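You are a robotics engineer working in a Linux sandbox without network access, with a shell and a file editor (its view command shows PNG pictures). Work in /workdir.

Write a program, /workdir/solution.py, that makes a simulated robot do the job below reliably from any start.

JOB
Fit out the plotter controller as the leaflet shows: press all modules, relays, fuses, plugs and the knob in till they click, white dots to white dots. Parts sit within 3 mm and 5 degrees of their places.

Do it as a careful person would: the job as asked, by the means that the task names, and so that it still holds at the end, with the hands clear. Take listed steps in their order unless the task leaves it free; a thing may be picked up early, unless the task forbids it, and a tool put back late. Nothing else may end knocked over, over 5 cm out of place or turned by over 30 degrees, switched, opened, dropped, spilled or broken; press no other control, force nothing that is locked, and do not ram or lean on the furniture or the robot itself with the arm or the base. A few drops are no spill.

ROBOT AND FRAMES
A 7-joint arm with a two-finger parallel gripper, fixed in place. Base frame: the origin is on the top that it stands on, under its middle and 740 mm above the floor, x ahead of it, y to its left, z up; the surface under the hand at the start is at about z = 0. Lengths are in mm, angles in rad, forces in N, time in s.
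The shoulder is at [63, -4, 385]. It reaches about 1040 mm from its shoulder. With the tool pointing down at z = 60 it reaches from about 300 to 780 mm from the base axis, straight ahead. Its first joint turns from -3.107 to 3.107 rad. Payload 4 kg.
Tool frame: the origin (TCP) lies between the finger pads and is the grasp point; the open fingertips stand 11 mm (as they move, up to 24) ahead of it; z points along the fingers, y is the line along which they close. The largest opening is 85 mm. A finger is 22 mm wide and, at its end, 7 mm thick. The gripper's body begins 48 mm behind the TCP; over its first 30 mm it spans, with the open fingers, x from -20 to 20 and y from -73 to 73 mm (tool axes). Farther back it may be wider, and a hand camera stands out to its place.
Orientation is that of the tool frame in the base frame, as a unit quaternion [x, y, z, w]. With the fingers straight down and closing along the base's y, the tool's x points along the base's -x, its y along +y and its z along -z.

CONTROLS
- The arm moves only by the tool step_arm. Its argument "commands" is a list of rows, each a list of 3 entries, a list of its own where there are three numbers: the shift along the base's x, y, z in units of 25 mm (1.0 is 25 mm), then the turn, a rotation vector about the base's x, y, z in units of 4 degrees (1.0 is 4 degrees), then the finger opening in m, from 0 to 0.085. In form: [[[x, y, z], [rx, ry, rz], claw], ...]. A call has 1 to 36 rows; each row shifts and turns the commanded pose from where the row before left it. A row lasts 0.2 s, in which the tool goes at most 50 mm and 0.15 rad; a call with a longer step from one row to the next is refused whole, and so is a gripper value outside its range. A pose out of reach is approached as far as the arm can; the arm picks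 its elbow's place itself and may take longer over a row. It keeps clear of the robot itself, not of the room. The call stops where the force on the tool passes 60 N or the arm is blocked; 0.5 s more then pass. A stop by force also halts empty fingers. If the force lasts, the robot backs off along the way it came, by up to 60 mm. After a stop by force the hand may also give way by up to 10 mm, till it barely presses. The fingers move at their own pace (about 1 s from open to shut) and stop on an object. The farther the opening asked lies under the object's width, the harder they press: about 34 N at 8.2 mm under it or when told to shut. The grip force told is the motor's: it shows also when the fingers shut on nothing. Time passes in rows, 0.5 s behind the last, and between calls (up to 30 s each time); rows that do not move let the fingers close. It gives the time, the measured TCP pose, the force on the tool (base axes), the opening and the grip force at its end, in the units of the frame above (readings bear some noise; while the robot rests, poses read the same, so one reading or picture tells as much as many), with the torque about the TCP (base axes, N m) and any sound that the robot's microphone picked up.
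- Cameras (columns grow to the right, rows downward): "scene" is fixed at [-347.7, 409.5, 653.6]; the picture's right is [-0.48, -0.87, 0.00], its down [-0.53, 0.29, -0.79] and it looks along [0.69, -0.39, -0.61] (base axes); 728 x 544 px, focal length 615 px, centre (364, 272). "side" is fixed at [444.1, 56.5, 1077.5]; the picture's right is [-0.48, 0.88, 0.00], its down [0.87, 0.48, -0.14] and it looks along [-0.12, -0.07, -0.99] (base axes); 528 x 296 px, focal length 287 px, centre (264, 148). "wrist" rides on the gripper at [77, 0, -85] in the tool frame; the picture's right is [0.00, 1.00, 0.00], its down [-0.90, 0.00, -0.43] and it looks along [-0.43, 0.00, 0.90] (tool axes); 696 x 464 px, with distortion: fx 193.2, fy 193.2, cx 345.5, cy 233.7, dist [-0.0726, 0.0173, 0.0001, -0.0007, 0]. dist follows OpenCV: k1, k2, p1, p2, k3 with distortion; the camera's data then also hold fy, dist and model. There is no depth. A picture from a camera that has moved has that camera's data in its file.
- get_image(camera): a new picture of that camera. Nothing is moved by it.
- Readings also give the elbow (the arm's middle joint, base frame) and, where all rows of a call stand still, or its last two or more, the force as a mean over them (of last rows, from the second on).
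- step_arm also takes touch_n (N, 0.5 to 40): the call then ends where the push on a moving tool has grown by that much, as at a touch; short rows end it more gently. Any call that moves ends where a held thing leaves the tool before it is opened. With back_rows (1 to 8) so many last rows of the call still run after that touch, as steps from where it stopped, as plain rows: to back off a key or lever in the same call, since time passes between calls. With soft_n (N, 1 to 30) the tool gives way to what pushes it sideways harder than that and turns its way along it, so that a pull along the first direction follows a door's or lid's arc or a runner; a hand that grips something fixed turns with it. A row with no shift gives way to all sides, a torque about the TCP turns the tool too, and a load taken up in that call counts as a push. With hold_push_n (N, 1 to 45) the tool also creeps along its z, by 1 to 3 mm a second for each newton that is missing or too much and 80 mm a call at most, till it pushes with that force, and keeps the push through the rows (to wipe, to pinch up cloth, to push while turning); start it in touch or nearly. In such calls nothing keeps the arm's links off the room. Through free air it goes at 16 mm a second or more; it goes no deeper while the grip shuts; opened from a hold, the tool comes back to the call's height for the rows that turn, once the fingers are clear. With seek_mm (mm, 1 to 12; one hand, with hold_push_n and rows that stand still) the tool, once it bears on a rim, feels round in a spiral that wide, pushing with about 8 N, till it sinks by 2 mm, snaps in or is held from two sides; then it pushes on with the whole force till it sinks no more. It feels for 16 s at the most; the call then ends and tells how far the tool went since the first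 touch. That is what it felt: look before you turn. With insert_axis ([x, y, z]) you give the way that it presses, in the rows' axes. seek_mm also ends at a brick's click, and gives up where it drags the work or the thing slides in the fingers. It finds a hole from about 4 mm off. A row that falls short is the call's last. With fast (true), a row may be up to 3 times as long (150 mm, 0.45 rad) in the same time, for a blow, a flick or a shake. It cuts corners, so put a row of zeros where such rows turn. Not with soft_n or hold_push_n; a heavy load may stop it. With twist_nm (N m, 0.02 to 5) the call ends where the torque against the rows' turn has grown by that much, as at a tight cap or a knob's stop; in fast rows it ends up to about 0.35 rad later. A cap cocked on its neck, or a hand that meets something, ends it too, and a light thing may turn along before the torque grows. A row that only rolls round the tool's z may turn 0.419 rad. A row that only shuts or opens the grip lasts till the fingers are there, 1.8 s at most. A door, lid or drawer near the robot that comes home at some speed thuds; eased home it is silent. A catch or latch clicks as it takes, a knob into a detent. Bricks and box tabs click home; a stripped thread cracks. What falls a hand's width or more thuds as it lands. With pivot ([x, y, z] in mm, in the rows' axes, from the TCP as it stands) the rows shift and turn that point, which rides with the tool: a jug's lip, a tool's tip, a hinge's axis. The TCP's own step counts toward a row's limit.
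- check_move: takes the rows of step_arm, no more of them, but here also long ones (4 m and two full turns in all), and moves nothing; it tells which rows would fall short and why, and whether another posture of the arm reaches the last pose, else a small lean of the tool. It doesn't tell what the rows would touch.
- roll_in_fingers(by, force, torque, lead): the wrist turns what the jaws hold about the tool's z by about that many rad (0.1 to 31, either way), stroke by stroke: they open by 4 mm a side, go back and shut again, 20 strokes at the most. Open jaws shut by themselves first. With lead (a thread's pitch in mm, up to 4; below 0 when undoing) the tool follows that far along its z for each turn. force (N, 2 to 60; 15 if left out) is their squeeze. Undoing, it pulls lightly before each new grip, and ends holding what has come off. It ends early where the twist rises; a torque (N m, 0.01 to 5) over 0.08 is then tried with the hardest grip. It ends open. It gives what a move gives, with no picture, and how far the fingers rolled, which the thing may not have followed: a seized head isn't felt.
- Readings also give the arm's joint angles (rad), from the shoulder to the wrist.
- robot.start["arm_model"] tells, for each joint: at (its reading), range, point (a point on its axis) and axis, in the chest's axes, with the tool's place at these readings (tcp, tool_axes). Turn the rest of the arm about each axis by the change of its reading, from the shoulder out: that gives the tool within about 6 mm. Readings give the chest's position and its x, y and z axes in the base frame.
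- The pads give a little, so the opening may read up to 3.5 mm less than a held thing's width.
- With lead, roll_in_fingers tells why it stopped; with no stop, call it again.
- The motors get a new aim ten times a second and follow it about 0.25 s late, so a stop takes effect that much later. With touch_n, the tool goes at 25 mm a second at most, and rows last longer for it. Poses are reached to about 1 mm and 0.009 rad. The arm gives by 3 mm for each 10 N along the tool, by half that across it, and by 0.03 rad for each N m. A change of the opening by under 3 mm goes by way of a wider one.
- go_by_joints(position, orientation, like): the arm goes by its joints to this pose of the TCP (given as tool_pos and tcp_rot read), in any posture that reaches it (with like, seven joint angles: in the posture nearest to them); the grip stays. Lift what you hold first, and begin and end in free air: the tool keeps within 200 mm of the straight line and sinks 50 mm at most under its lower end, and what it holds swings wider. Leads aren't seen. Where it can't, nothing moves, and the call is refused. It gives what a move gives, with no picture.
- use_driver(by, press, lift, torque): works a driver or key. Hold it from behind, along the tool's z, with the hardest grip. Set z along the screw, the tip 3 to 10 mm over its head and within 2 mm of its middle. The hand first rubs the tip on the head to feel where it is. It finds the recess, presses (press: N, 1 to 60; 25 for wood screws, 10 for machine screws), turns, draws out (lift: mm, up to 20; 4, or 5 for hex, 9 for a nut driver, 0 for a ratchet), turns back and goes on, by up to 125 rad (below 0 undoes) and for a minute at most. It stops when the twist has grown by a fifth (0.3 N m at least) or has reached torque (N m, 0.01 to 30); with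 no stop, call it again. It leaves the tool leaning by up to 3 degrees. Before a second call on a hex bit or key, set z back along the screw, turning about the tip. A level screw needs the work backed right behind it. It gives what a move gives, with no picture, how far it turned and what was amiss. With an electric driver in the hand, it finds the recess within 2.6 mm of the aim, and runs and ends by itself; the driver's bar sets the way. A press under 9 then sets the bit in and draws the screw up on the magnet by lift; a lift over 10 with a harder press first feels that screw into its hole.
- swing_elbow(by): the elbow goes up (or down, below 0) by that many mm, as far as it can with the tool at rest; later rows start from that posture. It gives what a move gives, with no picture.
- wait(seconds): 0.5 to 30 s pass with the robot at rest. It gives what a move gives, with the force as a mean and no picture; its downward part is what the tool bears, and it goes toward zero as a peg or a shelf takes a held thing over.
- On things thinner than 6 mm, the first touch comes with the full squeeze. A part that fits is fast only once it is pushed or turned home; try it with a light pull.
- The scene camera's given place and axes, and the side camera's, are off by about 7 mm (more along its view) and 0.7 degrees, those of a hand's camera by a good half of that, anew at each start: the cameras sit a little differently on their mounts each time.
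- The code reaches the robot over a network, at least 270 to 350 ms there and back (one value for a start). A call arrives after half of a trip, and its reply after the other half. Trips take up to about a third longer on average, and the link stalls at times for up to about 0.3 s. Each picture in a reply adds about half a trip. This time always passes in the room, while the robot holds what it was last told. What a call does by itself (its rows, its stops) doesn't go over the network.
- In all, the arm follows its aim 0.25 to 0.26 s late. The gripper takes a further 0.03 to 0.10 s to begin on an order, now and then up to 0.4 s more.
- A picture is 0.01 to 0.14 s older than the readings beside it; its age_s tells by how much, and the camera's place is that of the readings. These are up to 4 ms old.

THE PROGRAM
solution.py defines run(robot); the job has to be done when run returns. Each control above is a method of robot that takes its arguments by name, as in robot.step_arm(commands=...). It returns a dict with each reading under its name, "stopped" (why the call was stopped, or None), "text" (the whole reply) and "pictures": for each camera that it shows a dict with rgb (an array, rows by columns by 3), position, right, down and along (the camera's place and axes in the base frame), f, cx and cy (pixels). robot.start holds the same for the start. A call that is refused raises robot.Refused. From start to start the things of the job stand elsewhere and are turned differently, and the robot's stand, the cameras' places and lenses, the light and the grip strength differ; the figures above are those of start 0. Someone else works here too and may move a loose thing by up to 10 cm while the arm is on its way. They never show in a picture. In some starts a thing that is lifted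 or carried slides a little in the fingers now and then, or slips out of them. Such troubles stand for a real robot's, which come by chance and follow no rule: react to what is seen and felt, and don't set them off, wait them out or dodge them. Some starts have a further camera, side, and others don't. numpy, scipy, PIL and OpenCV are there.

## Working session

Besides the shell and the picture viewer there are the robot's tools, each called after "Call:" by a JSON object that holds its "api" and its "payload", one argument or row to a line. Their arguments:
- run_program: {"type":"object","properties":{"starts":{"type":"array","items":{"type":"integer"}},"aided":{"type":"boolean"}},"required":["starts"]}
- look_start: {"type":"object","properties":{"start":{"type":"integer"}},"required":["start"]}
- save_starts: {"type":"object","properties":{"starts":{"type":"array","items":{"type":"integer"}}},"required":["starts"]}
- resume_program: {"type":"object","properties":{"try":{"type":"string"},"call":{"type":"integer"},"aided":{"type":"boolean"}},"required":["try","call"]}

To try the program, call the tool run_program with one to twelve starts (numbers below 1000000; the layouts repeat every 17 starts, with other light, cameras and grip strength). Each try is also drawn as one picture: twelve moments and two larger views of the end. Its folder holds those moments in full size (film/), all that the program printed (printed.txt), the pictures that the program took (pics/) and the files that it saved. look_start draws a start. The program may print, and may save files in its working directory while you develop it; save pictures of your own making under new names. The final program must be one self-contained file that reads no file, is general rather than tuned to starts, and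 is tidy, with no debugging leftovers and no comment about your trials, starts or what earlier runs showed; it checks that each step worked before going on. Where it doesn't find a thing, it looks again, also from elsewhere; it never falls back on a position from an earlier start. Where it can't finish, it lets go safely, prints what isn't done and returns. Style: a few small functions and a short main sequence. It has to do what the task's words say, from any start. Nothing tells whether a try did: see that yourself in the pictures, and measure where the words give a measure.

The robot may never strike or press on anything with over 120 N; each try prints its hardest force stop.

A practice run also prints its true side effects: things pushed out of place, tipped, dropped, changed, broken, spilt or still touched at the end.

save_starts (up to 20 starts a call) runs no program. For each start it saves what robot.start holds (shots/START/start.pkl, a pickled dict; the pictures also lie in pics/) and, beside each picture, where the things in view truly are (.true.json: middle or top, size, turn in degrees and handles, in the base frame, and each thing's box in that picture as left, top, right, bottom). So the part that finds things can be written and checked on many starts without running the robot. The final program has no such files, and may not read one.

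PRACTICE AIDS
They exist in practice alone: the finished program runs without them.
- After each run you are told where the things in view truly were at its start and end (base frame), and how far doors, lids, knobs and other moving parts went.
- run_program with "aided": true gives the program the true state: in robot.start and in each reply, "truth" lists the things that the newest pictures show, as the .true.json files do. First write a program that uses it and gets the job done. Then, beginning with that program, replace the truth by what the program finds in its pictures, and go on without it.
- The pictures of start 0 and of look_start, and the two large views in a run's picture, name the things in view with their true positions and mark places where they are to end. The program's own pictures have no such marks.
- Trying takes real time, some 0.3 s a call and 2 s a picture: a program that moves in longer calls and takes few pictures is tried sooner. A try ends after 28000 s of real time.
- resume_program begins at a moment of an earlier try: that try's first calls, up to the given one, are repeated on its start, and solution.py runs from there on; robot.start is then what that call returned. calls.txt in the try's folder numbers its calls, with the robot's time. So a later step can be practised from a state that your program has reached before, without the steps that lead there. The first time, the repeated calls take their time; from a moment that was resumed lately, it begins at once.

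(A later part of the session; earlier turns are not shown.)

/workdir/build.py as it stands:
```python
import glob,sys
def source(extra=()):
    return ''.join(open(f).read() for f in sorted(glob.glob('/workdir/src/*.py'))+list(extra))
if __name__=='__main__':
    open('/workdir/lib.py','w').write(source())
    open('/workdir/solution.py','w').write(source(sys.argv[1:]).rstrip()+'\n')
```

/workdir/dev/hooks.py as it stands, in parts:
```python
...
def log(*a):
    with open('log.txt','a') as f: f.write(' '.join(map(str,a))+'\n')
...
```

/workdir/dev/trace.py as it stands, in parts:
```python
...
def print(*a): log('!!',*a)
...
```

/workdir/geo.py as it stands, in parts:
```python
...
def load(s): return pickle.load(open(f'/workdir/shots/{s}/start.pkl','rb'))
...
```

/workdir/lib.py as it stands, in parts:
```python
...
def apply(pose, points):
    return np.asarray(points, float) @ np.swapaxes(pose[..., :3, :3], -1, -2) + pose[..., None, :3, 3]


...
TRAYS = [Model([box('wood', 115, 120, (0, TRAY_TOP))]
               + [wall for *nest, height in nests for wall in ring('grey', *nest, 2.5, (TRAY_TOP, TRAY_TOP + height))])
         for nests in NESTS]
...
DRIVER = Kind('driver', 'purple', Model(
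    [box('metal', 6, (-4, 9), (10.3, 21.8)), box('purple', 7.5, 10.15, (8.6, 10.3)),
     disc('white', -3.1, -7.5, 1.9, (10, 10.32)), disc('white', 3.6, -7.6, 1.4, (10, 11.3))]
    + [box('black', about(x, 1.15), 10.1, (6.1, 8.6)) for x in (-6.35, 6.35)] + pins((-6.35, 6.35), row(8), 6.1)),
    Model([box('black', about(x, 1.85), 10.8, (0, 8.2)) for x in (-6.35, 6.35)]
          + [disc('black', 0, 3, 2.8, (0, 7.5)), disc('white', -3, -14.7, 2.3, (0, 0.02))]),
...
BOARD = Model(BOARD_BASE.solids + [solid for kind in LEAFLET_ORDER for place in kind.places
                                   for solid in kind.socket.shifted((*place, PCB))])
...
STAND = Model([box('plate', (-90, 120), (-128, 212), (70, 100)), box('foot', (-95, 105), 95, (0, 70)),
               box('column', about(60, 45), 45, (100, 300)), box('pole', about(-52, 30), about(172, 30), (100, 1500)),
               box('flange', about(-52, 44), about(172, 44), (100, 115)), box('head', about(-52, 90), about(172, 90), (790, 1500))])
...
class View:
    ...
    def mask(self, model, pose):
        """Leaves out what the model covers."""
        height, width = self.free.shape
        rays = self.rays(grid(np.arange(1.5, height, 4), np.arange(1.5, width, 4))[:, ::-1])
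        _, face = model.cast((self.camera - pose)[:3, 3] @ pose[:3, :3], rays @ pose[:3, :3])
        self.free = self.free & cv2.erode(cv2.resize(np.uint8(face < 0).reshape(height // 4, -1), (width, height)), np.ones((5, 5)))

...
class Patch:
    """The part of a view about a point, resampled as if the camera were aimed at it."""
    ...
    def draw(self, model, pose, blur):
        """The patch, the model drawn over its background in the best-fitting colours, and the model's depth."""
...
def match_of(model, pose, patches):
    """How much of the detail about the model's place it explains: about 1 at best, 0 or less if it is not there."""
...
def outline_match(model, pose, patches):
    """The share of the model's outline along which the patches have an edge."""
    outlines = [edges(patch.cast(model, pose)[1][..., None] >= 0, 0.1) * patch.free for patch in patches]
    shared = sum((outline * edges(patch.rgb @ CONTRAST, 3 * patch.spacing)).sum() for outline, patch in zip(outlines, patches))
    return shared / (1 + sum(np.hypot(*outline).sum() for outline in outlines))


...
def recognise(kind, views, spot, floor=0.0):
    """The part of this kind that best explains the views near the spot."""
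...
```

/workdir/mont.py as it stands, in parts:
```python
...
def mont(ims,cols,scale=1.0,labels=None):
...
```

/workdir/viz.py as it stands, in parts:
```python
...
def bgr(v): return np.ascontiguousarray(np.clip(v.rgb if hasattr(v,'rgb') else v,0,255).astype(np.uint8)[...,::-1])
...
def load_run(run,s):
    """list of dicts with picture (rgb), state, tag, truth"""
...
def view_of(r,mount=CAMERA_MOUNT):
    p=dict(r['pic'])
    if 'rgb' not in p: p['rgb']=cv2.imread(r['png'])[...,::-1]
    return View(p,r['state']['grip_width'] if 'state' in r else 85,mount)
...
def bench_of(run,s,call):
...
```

Call:
{"api": "run_program", "payload": {
  "starts": [2000,2001,2002,2003,2004,2005,2006,2007,2008,2009,2010,2011]
}}

```text
start 2000: the program ran to its end; ended at 1734 s after 705 calls; force stops 0; side effects: none; picture: runs/023_start2000/film.png
truly, at the start (base frame, mm): controller main board middle [330.0, 211.0, 21.0], turned 6.0 degrees; purple driver module middle [403.0, 517.0, 20.0], turned 77.0 degrees; purple driver module middle [298.0, 462.0, 20.0], turned 130.0 degrees; purple driver module middle [476.0, 354.0, 11.0], turned 159.0 degrees; purple driver module middle [237.0, 494.0, 20.0], turned -108.0 degrees; green motor plug middle [354.0, -204.0, 6.0], turned -94.0 degrees; green motor plug middle [246.0, -171.0, 20.0], turned -111.0 degrees; green motor plug middle [171.0, -4.0, 11.0], turned 83.0 degrees; green motor plug middle [271.0, -107.0, 20.0], turned -164.0 degrees; orange power plug middle [331.0, -88.0, 20.0], turned 165.0 degrees; red blade fuse middle [412.0, -195.0, 3.0], turned 168.0 degrees; yellow blade fuse middle [206.0, -237.0, 3.0], turned -177.0 degrees; blue relay middle [138.0, 261.0, 11.0], turned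 3.0 degrees; blue relay middle [283.0, -192.0, 10.0], turned -9.0 degrees; red processor module middle [20.0, 442.0, 9.0], turned 119.0 degrees; grey display module middle [334.0, 402.0, 17.0], turned 151.0 degrees
truly, at the end (base frame, mm): controller main board middle [330.0, 211.0, 21.0], turned 6.0 degrees; purple driver module middle [249.0, 213.0, 33.0], turned 6.0 degrees; purple driver module middle [375.0, 225.0, 33.0], turned 6.0 degrees; purple driver module middle [291.0, 217.0, 33.0], turned 6.0 degrees; purple driver module middle [333.0, 221.0, 33.0], turned 6.0 degrees; green motor plug middle [245.0, 257.0, 34.0], turned 6.0 degrees; green motor plug middle [370.0, 269.0, 34.0], turned 6.0 degrees; green motor plug middle [287.0, 261.0, 34.0], turned 5.0 degrees; green motor plug middle [329.0, 265.0, 34.0], turned 6.0 degrees; orange power plug middle [410.0, 273.0, 34.0], turned 6.0 degrees; red blade fuse middle [413.0, 241.0, 32.0], turned -174.0 degrees; yellow blade fuse middle [417.0, 209.0, 32.0], turned 6.0 degrees; blue relay middle [422.0, 176.0, 33.0], turned 6.0 degrees; blue relay middle [390.0, 172.0, 33.0], turned 5.0 degrees; red processor module middle [258.0, 162.0, 31.0], turned 6.0 degrees; grey display module middle [316.0, 167.0, 31.0], turned 5.0 degrees

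start 2001: the program ran to its end; ended at 2214 s after 911 calls; force stops 0; side effects: none; picture: runs/023_start2001/film.png
truly, at the start (base frame, mm): controller main board middle [458.0, -228.0, 21.0], turned -101.0 degrees; purple driver module middle [852.0, -233.0, 8.0], turned -98.0 degrees; purple driver module middle [769.0, -292.0, 20.0], turned 83.0 degrees; purple driver module middle [609.0, -368.0, 20.0], turned 174.0 degrees; purple driver module middle [568.0, -393.0, 11.0], turned -88.0 degrees; green motor plug middle [327.0, -291.0, 11.0], turned 15.0 degrees; green motor plug middle [62.0, -259.0, 11.0], turned -57.0 degrees; green motor plug middle [101.0, -217.0, 20.0], turned -106.0 degrees; green motor plug middle [197.0, -410.0, 11.0], turned 3.0 degrees; orange power plug middle [383.0, -396.0, 11.0], turned -103.0 degrees; red blade fuse middle [321.0, -236.0, 3.0], turned 175.0 degrees; yellow blade fuse middle [176.0, -480.0, 3.0], turned 128.0 degrees; blue relay middle [273.0, -410.0, 10.0], turned 163.0 degrees; blue relay middle [247.0, -389.0, 11.0], turned -87.0 degrees; red processor module middle [734.0, -480.0, 9.0], turned -174.0 degrees; grey display module middle [718.0, -171.0, 17.0], turned 124.0 degrees
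truly, at the end (base frame, mm): controller main board middle [458.0, -229.0, 21.0], turned -101.0 degrees; purple driver module middle [468.0, -234.0, 33.0], turned -101.0 degrees; purple driver module middle [475.0, -193.0, 33.0], turned -101.0 degrees; purple driver module middle [483.0, -152.0, 33.0], turned -100.0 degrees; purple driver module middle [460.0, -276.0, 33.0], turned -101.0 degrees; green motor plug middle [518.0, -201.0, 34.0], turned -100.0 degrees; green motor plug middle [526.0, -160.0, 34.0], turned -101.0 degrees; green motor plug middle [511.0, -243.0, 34.0], turned -101.0 degrees; green motor plug middle [503.0, -284.0, 34.0], turned -101.0 degrees; orange power plug middle [496.0, -323.0, 34.0], turned -101.0 degrees; red blade fuse middle [464.0, -318.0, 33.0], turned 79.0 degrees; yellow blade fuse middle [433.0, -311.0, 32.0], turned -101.0 degrees; blue relay middle [405.0, -276.0, 33.0], turned -100.0 degrees; blue relay middle [399.0, -307.0, 33.0], turned -101.0 degrees; red processor module middle [431.0, -146.0, 31.0], turned -101.0 degrees; grey display module middle [420.0, -203.0, 31.0], turned -101.0 degrees

start 2002: the program ran to its end; ended at 1805 s after 723 calls; force stops 0; side effects: none; picture: runs/023_start2002/film.png
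truly, at the start (base frame, mm): controller main board middle [348.0, 457.0, 21.0], turned -89.0 degrees; purple driver module middle [91.0, 600.0, 11.0], turned -137.0 degrees; purple driver module middle [546.0, 758.0, 11.0], turned 133.0 degrees; purple driver module middle [170.0, 780.0, 11.0], turned -83.0 degrees; purple driver module middle [349.0, 625.0, 20.0], turned -152.0 degrees; green motor plug middle [360.0, 44.0, 11.0], turned 117.0 degrees; green motor plug middle [511.0, 141.0, 11.0], turned 15.0 degrees; green motor plug middle [218.0, 316.0, 11.0], turned -27.0 degrees; green motor plug middle [219.0, 192.0, 20.0], turned 75.0 degrees; orange power plug middle [540.0, 220.0, 11.0], turned 150.0 degrees; red blade fuse middle [338.0, 281.0, 12.0], turned 18.0 degrees; yellow blade fuse middle [249.0, 246.0, 13.0], turned 76.0 degrees; blue relay middle [230.0, 536.0, 11.0], turned -20.0 degrees; blue relay middle [169.0, 524.0, 11.0], turned 90.0 degrees; red processor module middle [229.0, 623.0, 18.0], turned 62.0 degrees; grey display module middle [296.0, 637.0, 17.0], turned 26.0 degrees
truly, at the end (base frame, mm): controller main board middle [349.0, 458.0, 21.0], turned -89.0 degrees; purple driver module middle [358.0, 496.0, 33.0], turned -89.0 degrees; purple driver module middle [359.0, 412.0, 33.0], turned -89.0 degrees; purple driver module middle [358.0, 538.0, 33.0], turned -89.0 degrees; purple driver module middle [359.0, 454.0, 33.0], turned -89.0 degrees; green motor plug middle [402.0, 538.0, 34.0], turned -90.0 degrees; green motor plug middle [402.0, 496.0, 34.0], turned -89.0 degrees; green motor plug middle [403.0, 412.0, 34.0], turned -90.0 degrees; green motor plug middle [403.0, 454.0, 34.0], turned -90.0 degrees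; orange power plug middle [403.0, 372.0, 34.0], turned -89.0 degrees; red blade fuse middle [371.0, 372.0, 32.0], turned -89.0 degrees; yellow blade fuse middle [339.0, 372.0, 32.0], turned -89.0 degrees; blue relay middle [305.0, 401.0, 33.0], turned -89.0 degrees; blue relay middle [306.0, 369.0, 33.0], turned -89.0 degrees; red processor module middle [306.0, 534.0, 31.0], turned -89.0 degrees; grey display module middle [306.0, 475.0, 31.0], turned -90.0 degrees

start 2003: the program ran to its end; ended at 1585 s after 672 calls; force stops 0; side effects: none; picture: runs/023_start2003/film.png
truly, at the start (base frame, mm): controller main board middle [285.0, 400.0, 21.0], turned -90.0 degrees; purple driver module middle [161.0, 506.0, 11.0], turned -83.0 degrees; purple driver module middle [180.0, 639.0, 20.0], turned 163.0 degrees; purple driver module middle [40.0, 506.0, 11.0], turned 94.0 degrees; purple driver module middle [40.0, 670.0, 11.0], turned 160.0 degrees; green motor plug middle [407.0, 290.0, 11.0], turned -117.0 degrees; green motor plug middle [138.0, 287.0, 11.0], turned -51.0 degrees; green motor plug middle [231.0, 74.0, 20.0], turned -27.0 degrees; green motor plug middle [391.0, 248.0, 11.0], turned -137.0 degrees; orange power plug middle [353.0, 66.0, 20.0], turned 26.0 degrees; red blade fuse middle [532.0, 114.0, 3.0], turned 16.0 degrees; yellow blade fuse middle [416.0, 95.0, 3.0], turned -30.0 degrees; blue relay middle [50.0, 373.0, 11.0], turned 146.0 degrees; blue relay middle [139.0, 152.0, 20.0], turned 139.0 degrees; red processor module middle [285.0, 765.0, 18.0], turned 20.0 degrees; grey display module middle [112.0, 400.0, 8.0], turned 43.0 degrees
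truly, at the end (base frame, mm): controller main board middle [285.0, 400.0, 21.0], turned -90.0 degrees; purple driver module middle [295.0, 396.0, 33.0], turned -90.0 degrees; purple driver module middle [295.0, 438.0, 33.0], turned -90.0 degrees; purple driver module middle [295.0, 354.0, 33.0], turned -90.0 degrees; purple driver module middle [295.0, 480.0, 33.0], turned -90.0 degrees; green motor plug middle [339.0, 396.0, 34.0], turned -90.0 degrees; green motor plug middle [339.0, 354.0, 34.0], turned -90.0 degrees; green motor plug middle [339.0, 480.0, 34.0], turned -90.0 degrees; green motor plug middle [339.0, 438.0, 34.0], turned -90.0 degrees; orange power plug middle [339.0, 314.0, 34.0], turned -90.0 degrees; red blade fuse middle [307.0, 314.0, 32.0], turned 90.0 degrees; yellow blade fuse middle [275.0, 314.0, 32.0], turned -90.0 degrees; blue relay middle [241.0, 312.0, 33.0], turned -90.0 degrees; blue relay middle [241.0, 344.0, 33.0], turned -90.0 degrees; red processor module middle [243.0, 476.0, 32.0], turned -90.0 degrees; grey display module middle [243.0, 418.0, 31.0], turned -90.0 degrees

start 2004: the program ran to its end; ended at 1398 s after 596 calls; force stops 0; side effects: none; picture: runs/023_start2004/film.png
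truly, at the start (base frame, mm): controller main board middle [370.0, -71.0, 21.0], turned -136.0 degrees; purple driver module middle [256.0, 37.0, 11.0], turned -9.0 degrees; purple driver module middle [472.0, 196.0, 20.0], turned 14.0 degrees; purple driver module middle [576.0, 182.0, 20.0], turned -72.0 degrees; purple driver module middle [614.0, -23.0, 11.0], turned -17.0 degrees; green motor plug middle [152.0, -190.0, 20.0], turned -155.0 degrees; green motor plug middle [55.0, -328.0, 6.0], turned 72.0 degrees; green motor plug middle [262.0, -205.0, 20.0], turned -163.0 degrees; green motor plug middle [79.0, -382.0, 6.0], turned -45.0 degrees; orange power plug middle [180.0, -495.0, 11.0], turned -48.0 degrees; red blade fuse middle [124.0, -157.0, 12.0], turned 2.0 degrees; yellow blade fuse middle [197.0, -236.0, 12.0], turned -21.0 degrees; blue relay middle [108.0, -244.0, 20.0], turned 86.0 degrees; blue relay middle [304.0, -390.0, 11.0], turned -59.0 degrees; red processor module middle [678.0, 113.0, 18.0], turned -83.0 degrees; grey display module middle [433.0, 141.0, 17.0], turned -50.0 degrees
truly, at the end (base frame, mm): controller main board middle [370.0, -71.0, 21.0], turned -136.0 degrees; purple driver module middle [435.0, -22.0, 33.0], turned -136.0 degrees; purple driver module middle [345.0, -110.0, 33.0], turned -136.0 degrees; purple driver module middle [405.0, -51.0, 33.0], turned -135.0 degrees; purple driver module middle [374.0, -81.0, 33.0], turned -136.0 degrees; green motor plug middle [375.0, -141.0, 34.0], turned -136.0 degrees; green motor plug middle [405.0, -112.0, 34.0], turned -136.0 degrees; green motor plug middle [435.0, -83.0, 34.0], turned -136.0 degrees; green motor plug middle [465.0, -53.0, 34.0], turned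 -135.0 degrees; orange power plug middle [347.0, -169.0, 34.0], turned -136.0 degrees; red blade fuse middle [324.0, -147.0, 32.0], turned -136.0 degrees; yellow blade fuse middle [302.0, -124.0, 32.0], turned 44.0 degrees; blue relay middle [277.0, -101.0, 33.0], turned -136.0 degrees; blue relay middle [300.0, -78.0, 33.0], turned -136.0 degrees; red processor module middle [396.0, 13.0, 31.0], turned -136.0 degrees; grey display module middle [354.0, -28.0, 31.0], turned -136.0 degrees

start 2005: the program ran to its end; ended at 1586 s after 691 calls; force stops 0; side effects: none; picture: runs/023_start2005/film.png
truly, at the start (base frame, mm): controller main board middle [520.0, 46.0, 21.0], turned -135.0 degrees; purple driver module middle [699.0, 194.0, 20.0], turned 62.0 degrees; purple driver module middle [705.0, 342.0, 20.0], turned 142.0 degrees; purple driver module middle [633.0, 146.0, 20.0], turned -87.0 degrees; purple driver module middle [778.0, 304.0, 20.0], turned 19.0 degrees; green motor plug middle [389.0, 184.0, 11.0], turned -80.0 degrees; green motor plug middle [223.0, -170.0, 20.0], turned 136.0 degrees; green motor plug middle [414.0, -296.0, 11.0], turned -102.0 degrees; green motor plug middle [451.0, -173.0, 11.0], turned 98.0 degrees; orange power plug middle [346.0, -144.0, 20.0], turned 6.0 degrees; red blade fuse middle [469.0, -99.0, 7.0], turned 139.0 degrees; yellow blade fuse middle [491.0, -306.0, 3.0], turned -109.0 degrees; blue relay middle [414.0, 105.0, 11.0], turned 12.0 degrees; blue relay middle [372.0, 5.0, 10.0], turned 158.0 degrees; red processor module middle [675.0, 278.0, 18.0], turned -18.0 degrees; grey display module middle [492.0, 223.0, 8.0], turned 2.0 degrees
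truly, at the end (base frame, mm): controller main board middle [520.0, 46.0, 21.0], turned -135.0 degrees; purple driver module middle [554.0, 66.0, 33.0], turned -135.0 degrees; purple driver module middle [583.0, 96.0, 33.0], turned -135.0 degrees; purple driver module middle [524.0, 36.0, 33.0], turned -135.0 degrees; purple driver module middle [494.0, 6.0, 33.0], turned -135.0 degrees; green motor plug middle [555.0, 5.0, 34.0], turned -135.0 degrees; green motor plug middle [585.0, 35.0, 34.0], turned -135.0 degrees; green motor plug middle [526.0, -24.0, 34.0], turned -135.0 degrees; green motor plug middle [615.0, 65.0, 34.0], turned -135.0 degrees; orange power plug middle [497.0, -53.0, 34.0], turned -135.0 degrees; red blade fuse middle [475.0, -30.0, 32.0], turned -135.0 degrees; blue relay middle [427.0, 15.0, 33.0], turned -135.0 degrees; blue relay middle [449.0, 38.0, 33.0], turned -135.0 degrees; red processor module middle [544.0, 130.0, 31.0], turned -135.0 degrees; grey display module middle [503.0, 89.0, 31.0], turned -135.0 degrees; black menu knob middle [471.0, 59.0, 40.0], turned -111.0 degrees

start 2006: the program ran to its end; ended at 2102 s after 832 calls; force stops 0; side effects: none; picture: runs/023_start2006/film.png
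truly, at the start (base frame, mm): controller main board middle [378.0, 95.0, 21.0], turned -45.0 degrees; purple driver module middle [285.0, 339.0, 11.0], turned -96.0 degrees; purple driver module middle [327.0, 254.0, 20.0], turned 57.0 degrees; purple driver module middle [309.0, -55.0, 11.0], turned -1.0 degrees; purple driver module middle [403.0, 233.0, 11.0], turned 6.0 degrees; green motor plug middle [254.0, -12.0, 11.0], turned -122.0 degrees; green motor plug middle [470.0, -83.0, 20.0], turned 125.0 degrees; green motor plug middle [444.0, -25.0, 6.0], turned -118.0 degrees; green motor plug middle [426.0, -147.0, 20.0], turned -123.0 degrees; orange power plug middle [423.0, -203.0, 8.0], turned -145.0 degrees; red blade fuse middle [562.0, -2.0, 13.0], turned 57.0 degrees; yellow blade fuse middle [585.0, -83.0, 12.0], turned 17.0 degrees; blue relay middle [689.0, 39.0, 11.0], turned 132.0 degrees; blue relay middle [684.0, -179.0, 11.0], turned 168.0 degrees; red processor module middle [207.0, 154.0, 18.0], turned 77.0 degrees; grey display module middle [54.0, 307.0, 13.0], turned 3.0 degrees
truly, at the end (base frame, mm): controller main board middle [378.0, 95.0, 21.0], turned -45.0 degrees; purple driver module middle [329.0, 159.0, 33.0], turned -45.0 degrees; purple driver module middle [418.0, 70.0, 33.0], turned -45.0 degrees; purple driver module middle [388.0, 100.0, 33.0], turned -45.0 degrees; purple driver module middle [359.0, 129.0, 33.0], turned -45.0 degrees; green motor plug middle [419.0, 131.0, 34.0], turned -45.0 degrees; green motor plug middle [390.0, 160.0, 34.0], turned -45.0 degrees; green motor plug middle [360.0, 190.0, 34.0], turned -45.0 degrees; green motor plug middle [449.0, 101.0, 34.0], turned -45.0 degrees; orange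 power plug middle [477.0, 73.0, 34.0], turned -45.0 degrees; red blade fuse middle [455.0, 50.0, 32.0], turned -45.0 degrees; yellow blade fuse middle [432.0, 27.0, 32.0], turned -45.0 degrees; blue relay middle [387.0, 25.0, 33.0], turned -45.0 degrees; blue relay middle [410.0, 2.0, 33.0], turned -45.0 degrees; red processor module middle [295.0, 120.0, 31.0], turned -45.0 degrees; grey display module middle [336.0, 79.0, 31.0], turned -45.0 degrees

start 2007: the program ran to its end; ended at 1453 s after 614 calls; force stops 0; side effects: none; picture: runs/023_start2007/film.png
truly, at the start (base frame, mm): controller main board middle [350.0, -335.0, 21.0], turned 180.0 degrees; purple driver module middle [586.0, -218.0, 20.0], turned 180.0 degrees; purple driver module middle [247.0, -458.0, 11.0], turned -79.0 degrees; purple driver module middle [617.0, -388.0, 20.0], turned -140.0 degrees; purple driver module middle [573.0, -161.0, 11.0], turned 31.0 degrees; green motor plug middle [-106.0, -328.0, 11.0], turned 117.0 degrees; green motor plug middle [80.0, -406.0, 20.0], turned -37.0 degrees; green motor plug middle [202.0, -351.0, 6.0], turned 73.0 degrees; green motor plug middle [77.0, -586.0, 11.0], turned 119.0 degrees; orange power plug middle [508.0, -293.0, 20.0], turned 105.0 degrees; red blade fuse middle [350.0, -169.0, 3.0], turned -44.0 degrees; yellow blade fuse middle [293.0, -231.0, 3.0], turned 34.0 degrees; blue relay middle [-5.0, -270.0, 20.0], turned 113.0 degrees; blue relay middle [245.0, -191.0, 11.0], turned 32.0 degrees; red processor module middle [662.0, -430.0, 18.0], turned -150.0 degrees; grey display module middle [611.0, -262.0, 17.0], turned 12.0 degrees
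truly, at the end (base frame, mm): controller main board middle [350.0, -335.0, 21.0], turned 180.0 degrees; purple driver module middle [430.0, -345.0, 33.0], turned 180.0 degrees; purple driver module middle [346.0, -345.0, 33.0], turned 180.0 degrees; purple driver module middle [388.0, -345.0, 33.0], turned -180.0 degrees; purple driver module middle [304.0, -345.0, 33.0], turned -180.0 degrees; green motor plug middle [430.0, -389.0, 34.0], turned 180.0 degrees; green motor plug middle [304.0, -389.0, 34.0], turned 180.0 degrees; green motor plug middle [346.0, -389.0, 34.0], turned -180.0 degrees; green motor plug middle [388.0, -389.0, 34.0], turned 180.0 degrees; orange power plug middle [264.0, -389.0, 34.0], turned -180.0 degrees; red blade fuse middle [264.0, -357.0, 32.0], turned 180.0 degrees; yellow blade fuse middle [264.0, -325.0, 32.0], turned 180.0 degrees; blue relay middle [294.0, -291.0, 33.0], turned 180.0 degrees; blue relay middle [262.0, -291.0, 33.0], turned -180.0 degrees; red processor module middle [427.0, -293.0, 31.0], turned 180.0 degrees; grey display module middle [368.0, -293.0, 31.0], turned -180.0 degrees

start 2008: the program ran to its end; ended at 3265 s after 1354 calls; force stops 0; side effects: none; picture: runs/023_start2008/film.png
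truly, at the start (base frame, mm): controller main board middle [335.0, 400.0, 21.0], turned -90.0 degrees; purple driver module middle [414.0, 676.0, 20.0], turned 31.0 degrees; purple driver module middle [159.0, 479.0, 11.0], turned 178.0 degrees; purple driver module middle [222.0, 549.0, 20.0], turned -74.0 degrees; purple driver module middle [171.0, 688.0, 11.0], turned -138.0 degrees; green motor plug middle [148.0, 398.0, 11.0], turned -104.0 degrees; green motor plug middle [217.0, 407.0, 11.0], turned -32.0 degrees; green motor plug middle [498.0, 27.0, 11.0], turned 166.0 degrees; green motor plug middle [330.0, 195.0, 20.0], turned -154.0 degrees; orange power plug middle [268.0, 116.0, 20.0], turned -133.0 degrees; red blade fuse middle [381.0, 264.0, 6.0], turned -153.0 degrees; yellow blade fuse middle [355.0, 76.0, 12.0], turned 178.0 degrees; blue relay middle [159.0, 239.0, 8.0], turned -87.0 degrees; blue relay middle [362.0, 11.0, 11.0], turned -124.0 degrees; red processor module middle [246.0, 716.0, 18.0], turned 116.0 degrees; grey display module middle [181.0, 552.0, 12.0], turned -98.0 degrees
truly, at the end (base frame, mm): controller main board middle [335.0, 400.0, 21.0], turned -90.0 degrees; purple driver module middle [345.0, 354.0, 33.0], turned -90.0 degrees; purple driver module middle [165.0, 461.0, 11.0], turned -146.0 degrees; purple driver module middle [345.0, 480.0, 33.0], turned -90.0 degrees; purple driver module middle [345.0, 438.0, 33.0], turned -90.0 degrees; green motor plug middle [389.0, 438.0, 34.0], turned -90.0 degrees; green motor plug middle [389.0, 354.0, 34.0], turned -90.0 degrees; green motor plug middle [389.0, 480.0, 34.0], turned -90.0 degrees; green motor plug middle [389.0, 396.0, 34.0], turned -90.0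 degrees; orange power plug middle [389.0, 314.0, 34.0], turned -90.0 degrees; red blade fuse middle [357.0, 315.0, 33.0], turned -90.0 degrees; yellow blade fuse middle [325.0, 314.0, 32.0], turned -90.0 degrees; blue relay middle [291.0, 344.0, 33.0], turned -90.0 degrees; blue relay middle [291.0, 312.0, 33.0], turned -90.0 degrees; red processor module middle [293.0, 477.0, 31.0], turned -90.0 degrees; grey display module middle [293.0, 418.0, 31.0], turned -90.0 degrees

start 2009: the program ran to its end; ended at 1600 s after 643 calls; force stops 0; side effects: none; picture: runs/023_start2009/film.png
truly, at the start (base frame, mm): controller main board middle [450.0, -285.0, 21.0], turned 180.0 degrees; purple driver module middle [822.0, -287.0, 20.0], turned -94.0 degrees; purple driver module middle [703.0, -219.0, 20.0], turned 93.0 degrees; purple driver module middle [773.0, -159.0, 20.0], turned -33.0 degrees; purple driver module middle [327.0, -403.0, 11.0], turned -75.0 degrees; green motor plug middle [203.0, -145.0, 20.0], turned -156.0 degrees; green motor plug middle [93.0, -238.0, 20.0], turned 169.0 degrees; green motor plug middle [338.0, -132.0, 6.0], turned -118.0 degrees; green motor plug middle [222.0, -286.0, 20.0], turned 157.0 degrees; orange power plug middle [361.0, -90.0, 11.0], turned 28.0 degrees; red blade fuse middle [114.0, -170.0, 12.0], turned 163.0 degrees; yellow blade fuse middle [318.0, -27.0, 3.0], turned -155.0 degrees; blue relay middle [106.0, -360.0, 17.0], turned 90.0 degrees; blue relay middle [300.0, -204.0, 20.0], turned 28.0 degrees; red processor module middle [455.0, -165.0, 9.0], turned -28.0 degrees; grey display module middle [626.0, -205.0, 17.0], turned -123.0 degrees
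truly, at the end (base frame, mm): controller main board middle [450.0, -285.0, 21.0], turned -180.0 degrees; purple driver module middle [530.0, -295.0, 33.0], turned -180.0 degrees; purple driver module middle [488.0, -295.0, 33.0], turned -180.0 degrees; purple driver module middle [446.0, -295.0, 33.0], turned 180.0 degrees; purple driver module middle [404.0, -295.0, 33.0], turned -180.0 degrees; green motor plug middle [446.0, -339.0, 34.0], turned 180.0 degrees; green motor plug middle [404.0, -339.0, 34.0], turned 180.0 degrees; green motor plug middle [530.0, -339.0, 34.0], turned 180.0 degrees; green motor plug middle [488.0, -339.0, 34.0], turned 180.0 degrees; orange power plug middle [364.0, -339.0, 34.0], turned 180.0 degrees; red blade fuse middle [364.0, -307.0, 32.0], turned -180.0 degrees; blue relay middle [394.0, -241.0, 33.0], turned 180.0 degrees; blue relay middle [362.0, -241.0, 33.0], turned 180.0 degrees; red processor module middle [527.0, -243.0, 31.0], turned 180.0 degrees; grey display module middle [468.0, -243.0, 31.0], turned -180.0 degrees; black menu knob middle [425.0, -241.0, 40.0], turned 64.0 degrees

start 2010: the program ran to its end; ended at 1976 s after 850 calls; force stops 0; side effects: none; picture: runs/023_start2010/film.png
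truly, at the start (base frame, mm): controller main board middle [439.0, -115.0, 21.0], turned 99.0 degrees; purple driver module middle [829.0, -445.0, 11.0], turned -151.0 degrees; purple driver module middle [672.0, -96.0, 11.0], turned -126.0 degrees; purple driver module middle [381.0, -322.0, 11.0], turned -91.0 degrees; purple driver module middle [700.0, -204.0, 20.0], turned 97.0 degrees; green motor plug middle [246.0, -244.0, 20.0], turned 69.0 degrees; green motor plug middle [50.0, -272.0, 6.0], turned 118.0 degrees; green motor plug middle [81.0, -408.0, 6.0], turned 17.0 degrees; green motor plug middle [35.0, -207.0, 6.0], turned -93.0 degrees; orange power plug middle [581.0, -255.0, 11.0], turned 56.0 degrees; red blade fuse middle [129.0, -397.0, 3.0], turned 93.0 degrees; yellow blade fuse middle [345.0, -373.0, 3.0], turned 117.0 degrees; blue relay middle [440.0, -371.0, 11.0], turned 13.0 degrees; blue relay middle [207.0, -485.0, 11.0], turned 137.0 degrees; red processor module middle [649.0, -165.0, 18.0], turned 75.0 degrees; grey display module middle [795.0, -183.0, 17.0], turned 24.0 degrees
truly, at the end (base frame, mm): controller main board middle [439.0, -115.0, 21.0], turned 99.0 degrees; purple driver module middle [441.0, -196.0, 33.0], turned 99.0 degrees; purple driver module middle [429.0, -113.0, 33.0], turned 99.0 degrees; purple driver module middle [422.0, -71.0, 33.0], turned 99.0 degrees; purple driver module middle [435.0, -154.0, 33.0], turned 99.0 degrees; green motor plug middle [391.0, -161.0, 34.0], turned 99.0 degrees; green motor plug middle [397.0, -202.0, 34.0], turned 99.0 degrees; green motor plug middle [379.0, -78.0, 34.0], turned 98.0 degrees; green motor plug middle [385.0, -119.0, 34.0], turned 99.0 degrees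; orange power plug middle [373.0, -38.0, 34.0], turned 99.0 degrees; red blade fuse middle [404.0, -33.0, 32.0], turned 99.0 degrees; yellow blade fuse middle [436.0, -28.0, 32.0], turned -81.0 degrees; blue relay middle [474.0, -53.0, 33.0], turned 98.0 degrees; blue relay middle [469.0, -22.0, 33.0], turned 98.0 degrees; red processor module middle [492.0, -185.0, 31.0], turned 99.0 degrees; grey display module middle [483.0, -127.0, 31.0], turned 98.0 degrees

start 2011: the program ran to its end; ended at 1982 s after 830 calls; force stops 0; side effects: none; picture: runs/023_start2011/film.png
truly, at the start (base frame, mm): controller main board middle [391.0, -94.0, 21.0], turned -136.0 degrees; purple driver module middle [324.0, 140.0, 11.0], turned 151.0 degrees; purple driver module middle [613.0, -35.0, 11.0], turned -69.0 degrees; purple driver module middle [480.0, 206.0, 20.0], turned -114.0 degrees; purple driver module middle [397.0, 134.0, 20.0], turned 170.0 degrees; green motor plug middle [212.0, -274.0, 20.0], turned -173.0 degrees; green motor plug middle [54.0, -296.0, 20.0], turned 64.0 degrees; green motor plug middle [267.0, -150.0, 6.0], turned 129.0 degrees; green motor plug middle [234.0, -476.0, 11.0], turned 140.0 degrees; orange power plug middle [220.0, -400.0, 11.0], turned 61.0 degrees; red blade fuse middle [192.0, -306.0, 12.0], turned -118.0 degrees; yellow blade fuse middle [187.0, -93.0, 3.0], turned 41.0 degrees; blue relay middle [78.0, -365.0, 10.0], turned -176.0 degrees; blue relay middle [261.0, -68.0, 11.0], turned -159.0 degrees; red processor module middle [692.0, -73.0, 9.0], turned 68.0 degrees; grey display module middle [658.0, 143.0, 17.0], turned 35.0 degrees
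truly, at the end (base frame, mm): controller main board middle [391.0, -94.0, 21.0], turned -136.0 degrees; purple driver module middle [455.0, -45.0, 33.0], turned -136.0 degrees; purple driver module middle [365.0, -133.0, 33.0], turned -136.0 degrees; purple driver module middle [395.0, -104.0, 33.0], turned -136.0 degrees; purple driver module middle [425.0, -74.0, 33.0], turned -136.0 degrees; green motor plug middle [426.0, -135.0, 34.0], turned -136.0 degrees; green motor plug middle [486.0, -76.0, 34.0], turned -136.0 degrees; green motor plug middle [456.0, -106.0, 34.0], turned -136.0 degrees; green motor plug middle [396.0, -164.0, 34.0], turned -136.0 degrees; orange power plug middle [368.0, -192.0, 34.0], turned -136.0 degrees; red blade fuse middle [345.0, -170.0, 32.0], turned -136.0 degrees; yellow blade fuse middle [323.0, -147.0, 32.0], turned -136.0 degrees; blue relay middle [321.0, -101.0, 33.0], turned -135.0 degrees; blue relay middle [298.0, -124.0, 33.0], turned -136.0 degrees; red processor module middle [416.0, -10.0, 31.0], turned -136.0 degrees; grey display module middle [375.0, -51.0, 31.0], turned -136.0 degrees
```

```bash
cd /workdir; cat > chk.sh <<'EOF'
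for d in runs/$1_*; do echo "== $d $(grep -c '^++' $d/log.txt) $(tail -1 $d/log.txt)"; grep '^!!' $d/log.txt | uniq -c; grep -c "blocked" $d/log.txt | grep -v '^0'; done
EOF
sh chk.sh 023
```

```text
== runs/023_start2000 16 cpu 192 real 1803 MB 704
      1 !! the relay slipped out of the fingers
== runs/023_start2001 16 cpu 274 real 2144 MB 712
      1 !! the motor plug is no longer where it was
      1 !! the relay is no longer where it was
== runs/023_start2002 16 cpu 201 real 1900 MB 671
      2 !! the processor did not click
== runs/023_start2003 16 cpu 194 real 1737 MB 708
      1 !! the processor did not click
== runs/023_start2004 16 cpu 157 real 1581 MB 662
== runs/023_start2005 16 cpu 173 real 1786 MB 706
== runs/023_start2006 16 cpu 355 real 2177 MB 687
      1 !! the fingers missed the red fuse
      1 !! the fingers met something
== runs/023_start2007 16 cpu 179 real 1588 MB 662
== runs/023_start2008 15 cpu 514 real 2907 MB 693
      2 !! the driver is no longer where it was
      1 !! the driver slipped out of the fingers
      4 !! the driver is no longer where it was
      1 !! the fingers missed the relay
      1 !! Not fitted: 1 x driver
== runs/023_start2009 16 cpu 186 real 1768 MB 712
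== runs/023_start2010 16 cpu 236 real 1897 MB 670
== runs/023_start2011 16 cpu 244 real 2057 MB 707
      1 !! the motor plug slipped out of the fingers
```

```bash
cd /workdir; grep -vE "^\s+#" runs/023_start2008/log.txt | grep -nE "purple|driver|^!!|>> (near|survey|board|put|drag)|confirm|held" | cut -c1-170 | sed -n 1,150p
```

```text
4:>> survey
16:>> inspect purple [220. 547.  12.]
17:  rec 3 driver [222.4 549.3  19.9] yaw -73.9 up [-0. -0.  1.] m 0.55 lead 10.3 4.1 
18:  rec 4 driver [222.4 549.3  19.9] yaw -73.4 up [ 0. -0.  1.] m 0.56 lead 11.8 5.0 
19:>> inspect purple [166. 692.   4.]
20:  rec 3 driver [171.1 688.   10.9] yaw -136.8 up [-0.  0.  1.] m 0.59 lead 8.7 3.8 
21:>> inspect purple [158. 483.   4.]
22:  rec 3 driver [158.6 479.5  10.9] yaw 178.6 up [-0.  0.  1.] m 0.19 lead 6.6 3.6 
23:>> inspect purple [409. 671.  20.]
24:  rec 3 driver [413.8 676.3  19.9] yaw 30.0 up [-0.  0.  1.] m 0.66 lead 12.5 3.5 
48:  confirm [0.13 0.07]
49:  held [ 0.12 -0.01 23.79]
56:  confirm [-0.04  0.15]
57:  held [-0.25 -0.01 23.99]
64:  confirm [-0.05 -0.06]
65:  held [-0.04 -0.01 23.89]
72:  confirm [0.08 0.15]
73:  held [ 0.93 -0.01 23.49]
80:  confirm [0.02 0.19]
81:  held [ 0.28 -0.01 24.46]
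85:>> near [268.23 115.94  20.01]
87:>> boardsearch
89:>> survey
91:>> inspect purple [158. 487.   4.]
92:  rec 3 driver [158.7 479.3  10.9] yaw 178.7 up [0. 0. 1.] m 0.50 lead 11.5 3.2 
93:  rec 4 driver [158.6 479.4  10.9] yaw 178.5 up [0. 0. 1.] m 0.51 lead 9.7 3.8 
94:  rec 5 driver [158.7 479.5  10.9] yaw 178.1 up [0. 0. 1.] m 0.48 lead 8.6 5.4 
95:== driver [222.4 549.3  19.9] yaw -73.4 up [ 0. -0.  1.] m 0.56 lead 11.8
97:>> pick driver
98:  confirm [-0.06 -0.1 ]
99:  held [ 2.49 -0.   25.49]
100:>> press driver
102:++ fitted driver
103:== driver [171.1 688.   10.9] yaw -136.8 up [-0.  0.  1.] m 0.59 lead 8.7
105:>> pick driver
106:  confirm [ 0.15 -0.04]
107:  held [ 2.45 -0.   25.11]
108:>> press driver
110:++ fitted driver
111:== driver [413.8 676.3  19.9] yaw 30.0 up [-0.  0.  1.] m 0.66 lead 12.5
113:>> pick driver
114:  confirm [ 0.05 -0.07]
115:  held [ 1.06 -2.5  27.17]
116:>> press driver
118:++ fitted driver
119:== driver [158.7 479.5  10.9] yaw 178.1 up [0. 0. 1.] m 0.48 lead 8.6
121:>> pick driver
122:!! the driver is no longer where it was
123:>> near [158.5 476.8  60.6]
125:>> inspect purple [160. 487.  12.]
126:  rec 3 driver [158.5 479.3  10.9] yaw 178.1 up [-0. -0.  1.] m 0.47 lead 7.6 3.1 
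127:  rec 4 driver [158.5 479.4  10.9] yaw 177.7 up [0. 0. 1.] m 0.43 lead 7.7 3.9 
128:  rec 5 driver [158.6 479.4  10.9] yaw 177.8 up [ 0. -0.  1.] m 0.43 lead 7.9 5.0 
129:== driver [158.6 479.4  10.9] yaw 177.8 up [ 0. -0.  1.] m 0.43 lead 7.9
131:>> pick driver
132:  confirm [-0.16 -0.12]
133:  held [ 2.28 -0.   25.2 ]
134:>> put
135:>> near [ 15.89 481.23   0.  ]
137:>> inspect purple [ 14. 487.   4.]
138:  rec 3 driver [ 16.3 482.3  10.9] yaw -152.0 up [ 0. -0.  1.] m 0.26 lead 9.6 3.2 
139:== driver [ 16.3 482.3  10.9] yaw -152.0 up [ 0. -0.  1.] m 0.26 lead 9.6
141:>> pick driver
142:!! the driver is no longer where it was
143:>> near [ 17.7 479.9  60.6]
145:>> inspect purple [ 14. 486.   4.]
146:  rec 3 driver [ 16.4 482.3  10.9] yaw -151.0 up [ 0. -0.  1.] m 0.43 lead 9.4 3.0 
147:  rec 4 driver [ 16.6 482.1  10.9] yaw -150.2 up [ 0. -0.  1.] m 0.41 lead 9.7 4.5 
148:  rec 5 driver [ 16.5 482.2  10.9] yaw -150.4 up [-0. -0.  1.] m 0.44 lead 9.0 5.7 
149:== driver [ 16.5 482.2  10.9] yaw -150.4 up [-0. -0.  1.] m 0.44 lead 9.0
151:>> pick driver
152:  confirm [-0.07 -0.05]
153:  held [ 2.46 -0.   24.9 ]
154:>> put
155:>> near [ 75.87 482.95   0.  ]
157:>> inspect purple [ 74. 487.   4.]
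158:  rec 3 driver [ 76.3 483.3  10.9] yaw -150.1 up [-0. -0.  1.] m 0.35 lead 9.0 3.3 
159:  rec 4 driver [ 76.5 483.2  10.9] yaw -149.8 up [-0.  0.  1.] m 0.33 lead 10.8 4.1 
160:  rec 5 driver [ 76.4 483.3  10.9] yaw -149.5 up [ 0. -0.  1.] m 0.39 lead 9.1 5.2 
161:== driver [ 76.4 483.3  10.9] yaw -149.5 up [ 0. -0.  1.] m 0.39 lead 9.1
163:>> pick driver
164:  confirm [-0.07 -0.02]
165:  held [ 2.68 -0.   25.08]
166:>> put
167:>> near [151.27 470.11   0.  ]
169:>> inspect purple [147. 474.   4.]
170:  rec 3 driver [151.3 469.7  10.9] yaw -149.9 up [-0.  0.  1.] m 0.45 lead 9.6 3.3 
171:  rec 4 driver [151.3 469.5  10.9] yaw -149.7 up [0. 0. 1.] m 0.44 lead 10.2 4.4 
172:  rec 5 driver [151.3 469.5  10.9] yaw -149.7 up [ 0. -0.  1.] m 0.46 lead 10.0 5.0 
173:== driver [151.3 469.5  10.9] yaw -149.7 up [ 0. -0.  1.] m 0.46 lead 10.0
175:>> pick driver
176:  confirm [-0.04 -0.04]
177:  held [ 2.99 -0.   24.39]
178:>> put
179:!! the driver slipped out of the fingers
180:>> near [ 16.8 539.8  80.3]
182:>> inspect purple [ 97. 504.   4.]
183:  rec 3 driver [100.8 501.9  10.9] yaw -138.0 up [ 0. -0.  1.] m 0.50 lead 11.4 3.1 
184:  rec 4 driver [100.9 501.8  10.9] yaw -138.3 up [ 0. -0.  1.] m 0.53 lead 10.4 4.2 
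185:  rec 5 driver [100.8 501.8  10.9] yaw -138.1 up [-0.  0.  1.] m 0.55 lead 10.6 5.7 
186:== driver [100.8 501.8  10.9] yaw -138.1 up [-0.  0.  1.] m 0.55 lead 10.6
188:>> pick driver
189:  confirm [-0.03 -0.05]
190:  held [ 2.46 -0.   24.51]
191:>> put
192:>> near [151.27 470.11   0.  ]
194:>> inspect purple [149. 474.   4.]
195:  rec 3 driver [151.9 469.4  10.9] yaw -150.3 up [0. 0. 1.] m 0.39 lead 10.0 3.2 
196:  rec 4 driver [151.9 469.5  10.9] yaw -150.2 up [-0. -0.  1.] m 0.41 lead 9.0 4.7 
197:  rec 5 driver [151.7 469.6  10.9] yaw -150.6 up [0. 0. 1.] m 0.47 lead 10.1 5.3 
198:== driver [151.7 469.6  10.9] yaw -150.6 up [0. 0. 1.] m 0.47 lead 10.1
200:>> pick driver
201:!! the driver is no longer where it was
202:>> near [152.9 467.6  60.5]
204:>> inspect purple [149. 474.   4.]
205:  rec 3 driver [151.9 469.6  10.9] yaw -149.7 up [-0. -0.  1.] m 0.33 lead 9.6 3.3 
206:  rec 4 driver [151.9 469.5  10.9] yaw -150.4 up [ 0. -0.  1.] m 0.37 lead 8.9 4.4 
207:  rec 5 driver [151.8 469.5  10.9] yaw -150.4 up [-0. -0.  1.] m 0.44 lead 10.0 5.3 
208:== driver [151.8 469.5  10.9] yaw -150.4 up [-0. -0.  1.] m 0.44 lead 10.0
210:>> pick driver
211:!! the driver is no longer where it was
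212:>> near [153.1 467.5  60.3]
214:>> inspect purple [149. 474.   4.]
215:  rec 3 driver [151.9 469.7  10.9] yaw -149.4 up [-0. -0.  1.] m 0.52 lead 10.4 3.3 
216:  rec 4 driver [151.8 469.6  10.9] yaw -149.9 up [-0.  0.  1.] m 0.46 lead 10.1 4.3 
217:  rec 5 driver [151.9 469.6  10.9] yaw -150.1 up [ 0. -0.  1.] m 0.48 lead 10.5 5.2 
218:== driver [151.9 469.6  10.9] yaw -150.1 up [ 0. -0.  1.] m 0.48 lead 10.5
220:>> pick driver
221:  confirm [-0.14 -0.01]
222:  held [ 2.97 -0.   25.39]
223:>> put
224:>> near [ 14.17 541.2    0.  ]
226:>> inspect purple [ 10. 543.   4.]
227:  rec 3 driver [ 14.6 541.4  10.9] yaw -120.9 up [0. 0. 1.] m 0.40 lead 8.3 2.8 
228:  rec 4 driver [ 14.6 541.4  10.9] yaw -121.0 up [-0. -0.  1.] m 0.47 lead 9.5 3.9 
229:  rec 5 driver [ 14.6 541.4  10.9] yaw -120.9 up [-0. -0.  1.] m 0.46 lead 8.7 4.9 
230:== driver [ 14.6 541.4  10.9] yaw -120.9 up [-0. -0.  1.] m 0.46 lead 8.7
232:>> pick driver
233:  confirm [-0.17  0.21]
234:  held [-2.35  0.   25.2 ]
235:>> put
236:>> near [ 15.89 481.23   0.  ]
238:>> inspect purple [ 12. 485.   4.]
239:  rec 3 driver [ 15.8 481.5  10.9] yaw -119.9 up [0. 0. 1.] m 0.44 lead 10.5 3.4 
240:  rec 4 driver [ 15.7 481.4  10.9] yaw -120.8 up [0. 0. 1.] m 0.47 lead 12.7 4.7 
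241:  rec 5 driver [ 15.7 481.4  10.9] yaw -120.8 up [-0. -0.  1.] m 0.46 lead 10.9 5.6 
242:== driver [ 15.7 481.4  10.9] yaw -120.8 up [-0. -0.  1.] m 0.46 lead 10.9
244:>> pick driver
245:  confirm [-0.27  0.34]
246:  held [-2.73  0.   24.8 ]
```

```bash
cd /workdir; export OMP_NUM_THREADS=1 OPENBLAS_NUM_THREADS=1; cat ev2.py; cat mont.py; grep -n "shot" runs/023_start2008/log.txt | grep -E "inspect purple|pick driver" | head -40
```

```text
# planner only: how each part of each layout gets to its socket. G=fit, 1..3=lay-by list, D=drag, !=no way
from viz import *
def plan(b,p):
    o=''
    for _ in range(7):
        ob=b.obstacles(p);S=b.seats(p.kind)
        def to(g,goals):
            c,_=access(b.arm,np.reshape(goals,(-1,4,4))@g.hold,hand_model(g.width,SWEEP).boxes(),ob);p.pose=goals[c.argmin()]
        if g:=choose_grasp(b.arm,p,S,ob,True): to(g,S);b.loose.remove(p);b.fitted.append(p);return o+'G'
        for i,goals in enumerate(lay_bys(b,p.kind,ob)):
            if g:=choose_grasp(b.arm,p,goals,ob): to(g,goals);o+=str(i+1);break
        else:
            try: t,w=choose_drag(b.arm,p,ob);p.pose=shift(w)@p.pose;o+=f'D{np.linalg.norm(w):.0f}/{lean_of(t[0,2,2]):.0f},'
            except NoWay: return o+'!'
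    return o+'!!'
if __name__=='__main__':
  for s in map(int,sys.argv[1:]):
    b=world_bench(s);t=time.time();out=[]
    for k in LEAFLET_ORDER:
        for p in [p for p in b.loose if p.kind is k]:
            m=p.middle.round();o=plan(b,p)
            if o not in('G','1G'): out.append(f'{k.name}{m} {o}')
    print(s,round(time.time()-t),*out,sep=' | ',flush=True)
import sys,cv2,numpy as np
def mont(ims,cols,scale=1.0,labels=None):
    h=max(i.shape[0] for i in ims);w=max(i.shape[1] for i in ims)
    h=int(h*scale);w=int(w*scale)
    rows=(len(ims)+cols-1)//cols
    M=np.zeros((rows*h,cols*w,3),np.uint8)
    for k,i in enumerate(ims):
        if i.ndim==2: i=cv2.cvtColor(i,cv2.COLOR_GRAY2BGR)
        if scale!=1: i=cv2.resize(i,(int(i.shape[1]*scale),int(i.shape[0]*scale)),interpolation=cv2.INTER_AREA if scale<1 else cv2.INTER_CUBIC)
        i=i.copy()
        if labels: cv2.putText(i,str(labels[k]),(3,12),0,0.42,(0,255,255),1)
        M[k//cols*h:k//cols*h+i.shape[0],k%cols*w:k%cols*w+i.shape[1]]=i
    return M
if __name__=='__main__':
    out,cols,scale=sys.argv[1],int(sys.argv[2]),float(sys.argv[3])
    fs=sys.argv[4:]
    cv2.imwrite(out,mont([cv2.imread(f) for f in fs],cols,scale,[f[-28:] for f in fs]))
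100:    #84 shot 34 inspect purple [220. 547.  12.]
103:    #87 shot 35 inspect purple [220. 547.  12.]
106:    #90 shot 36 inspect purple [220. 547.  12.]
110:    #93 shot 37 inspect purple [220. 547.  12.]
115:    #96 shot 38 inspect purple [166. 692.   4.]
119:    #100 shot 39 inspect purple [166. 692.   4.]
121:    #102 shot 40 inspect purple [166. 692.   4.]
126:    #105 shot 41 inspect purple [158. 483.   4.]
129:    #108 shot 42 inspect purple [158. 483.   4.]
133:    #112 shot 43 inspect purple [158. 483.   4.]
138:    #115 shot 44 inspect purple [409. 671.  20.]
142:    #119 shot 45 inspect purple [409. 671.  20.]
146:    #123 shot 46 inspect purple [409. 671.  20.]
442:    #351 shot 97 inspect purple [158. 487.   4.]
446:    #355 shot 98 inspect purple [158. 487.   4.]
449:    #358 shot 99 inspect purple [158. 487.   4.]
453:    #361 shot 100 inspect purple [158. 487.   4.]
458:    #365 shot 101 inspect purple [158. 487.   4.]
467:    #370 shot 102 pick driver
496:    #391 shot 104 pick driver
522:    #409 shot 106 pick driver
551:    #430 shot 108 pick driver
565:    #440 shot 112 inspect purple [160. 487.  12.]
568:    #443 shot 113 inspect purple [160. 487.  12.]
570:    #445 shot 114 inspect purple [160. 487.  12.]
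575:    #449 shot 115 inspect purple [160. 487.  12.]
580:    #453 shot 116 inspect purple [160. 487.  12.]
589:    #458 shot 117 pick driver
618:    #481 shot 121 inspect purple [ 14. 487.   4.]
622:    #485 shot 122 inspect purple [ 14. 487.   4.]
626:    #489 shot 123 inspect purple [ 14. 487.   4.]
635:    #494 shot 124 pick driver
649:    #504 shot 128 inspect purple [ 14. 486.   4.]
653:    #508 shot 129 inspect purple [ 14. 486.   4.]
656:    #511 shot 130 inspect purple [ 14. 486.   4.]
660:    #514 shot 131 inspect purple [ 14. 486.   4.]
664:    #517 shot 132 inspect purple [ 14. 486.   4.]
672:    #521 shot 133 pick driver
699:    #542 shot 137 inspect purple [ 74. 487.   4.]
702:    #545 shot 138 inspect purple [ 74. 487.   4.]
```

```bash
cd /workdir; export OMP_NUM_THREADS=1 OPENBLAS_NUM_THREADS=1; python3 build.py; cat > insp.py <<'EOF'
from viz import *
import functools as ft
@ft.lru_cache(4)
def shots(run,s):
    d=f'/workdir/runs/{run:03d}_start{s}'
    n=[int(f[-7:-4]) for f in sorted(glob.glob(d+'/shot*.pkl')) if 'wrist' in pickle.load(open(f,'rb'))['pictures']]
    return dict(zip(n,load_run(run,s)))
def views_of(run,s,nums,b=None):
    S=shots(run,s);b=b or bench_of(run,s,S[nums[0]]['call']);out=[]
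    for n in nums:
        v=view_of(S[n],b.arm.mount);v.rgb=v.rgb*b.arm.gains;v.things+=list(zip(TRAYS,b.trays))+[(BOARD,b.board)];v.mask(STAND,np.eye(4));out.append(v)
    return out,b
def show(model,pose,views,scale=2.5):
    ims=[]
    for v in views:
        pa=Patch(v,apply(pose,[model.middle])[0],model.radius+6,0.5);seen,drawn,_=pa.draw(model,pose,.7)
        ims.append(np.concatenate([bgr(pa.rgb*1.3),bgr(drawn*1.3),bgr(128+3*(seen-drawn))],0))
    return ims
EOF
cat > e.py <<'EOF'
from insp import *
ims=[]
for nums,spot in (([41,42,43],(158,483,4)),([121,122,123],(14,487,4)),([44,45,46],(409,671,20))):
    V,b=views_of(23,2008,nums);p=recognise(DRIVER,V,np.array(spot,float))
    P=[Patch(v,p.middle,DRIVER.model.radius+6,.5) for v in V]
    print(p.middle,p.match,p.lead,match_of(DRIVER.model,p.pose,P),1.5*outline_match(DRIVER.model,p.pose,P),b.arm.gains)
    ims+=show(DRIVER.model,p.pose,V)
cv2.imwrite('tmp/a.png',mont(ims,9,1.8))
EOF
python3 e.py
```

```text
[158.65 479.46  10.9 ] 0.19455617818369486 8.728490392318427 0.2108736773379054 0.63312316 [0.98 0.99 1.03]
[ 16.28 482.24  10.9 ] 0.26208535383621073 9.49513040503813 0.2519584426843224 0.65874386 [0.98 0.99 1.03]
[413.87 676.31  19.9 ] 0.6559463554052748 12.461654037019926 0.6565616071656007 0.7671733 [0.98 0.99 1.03]
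```

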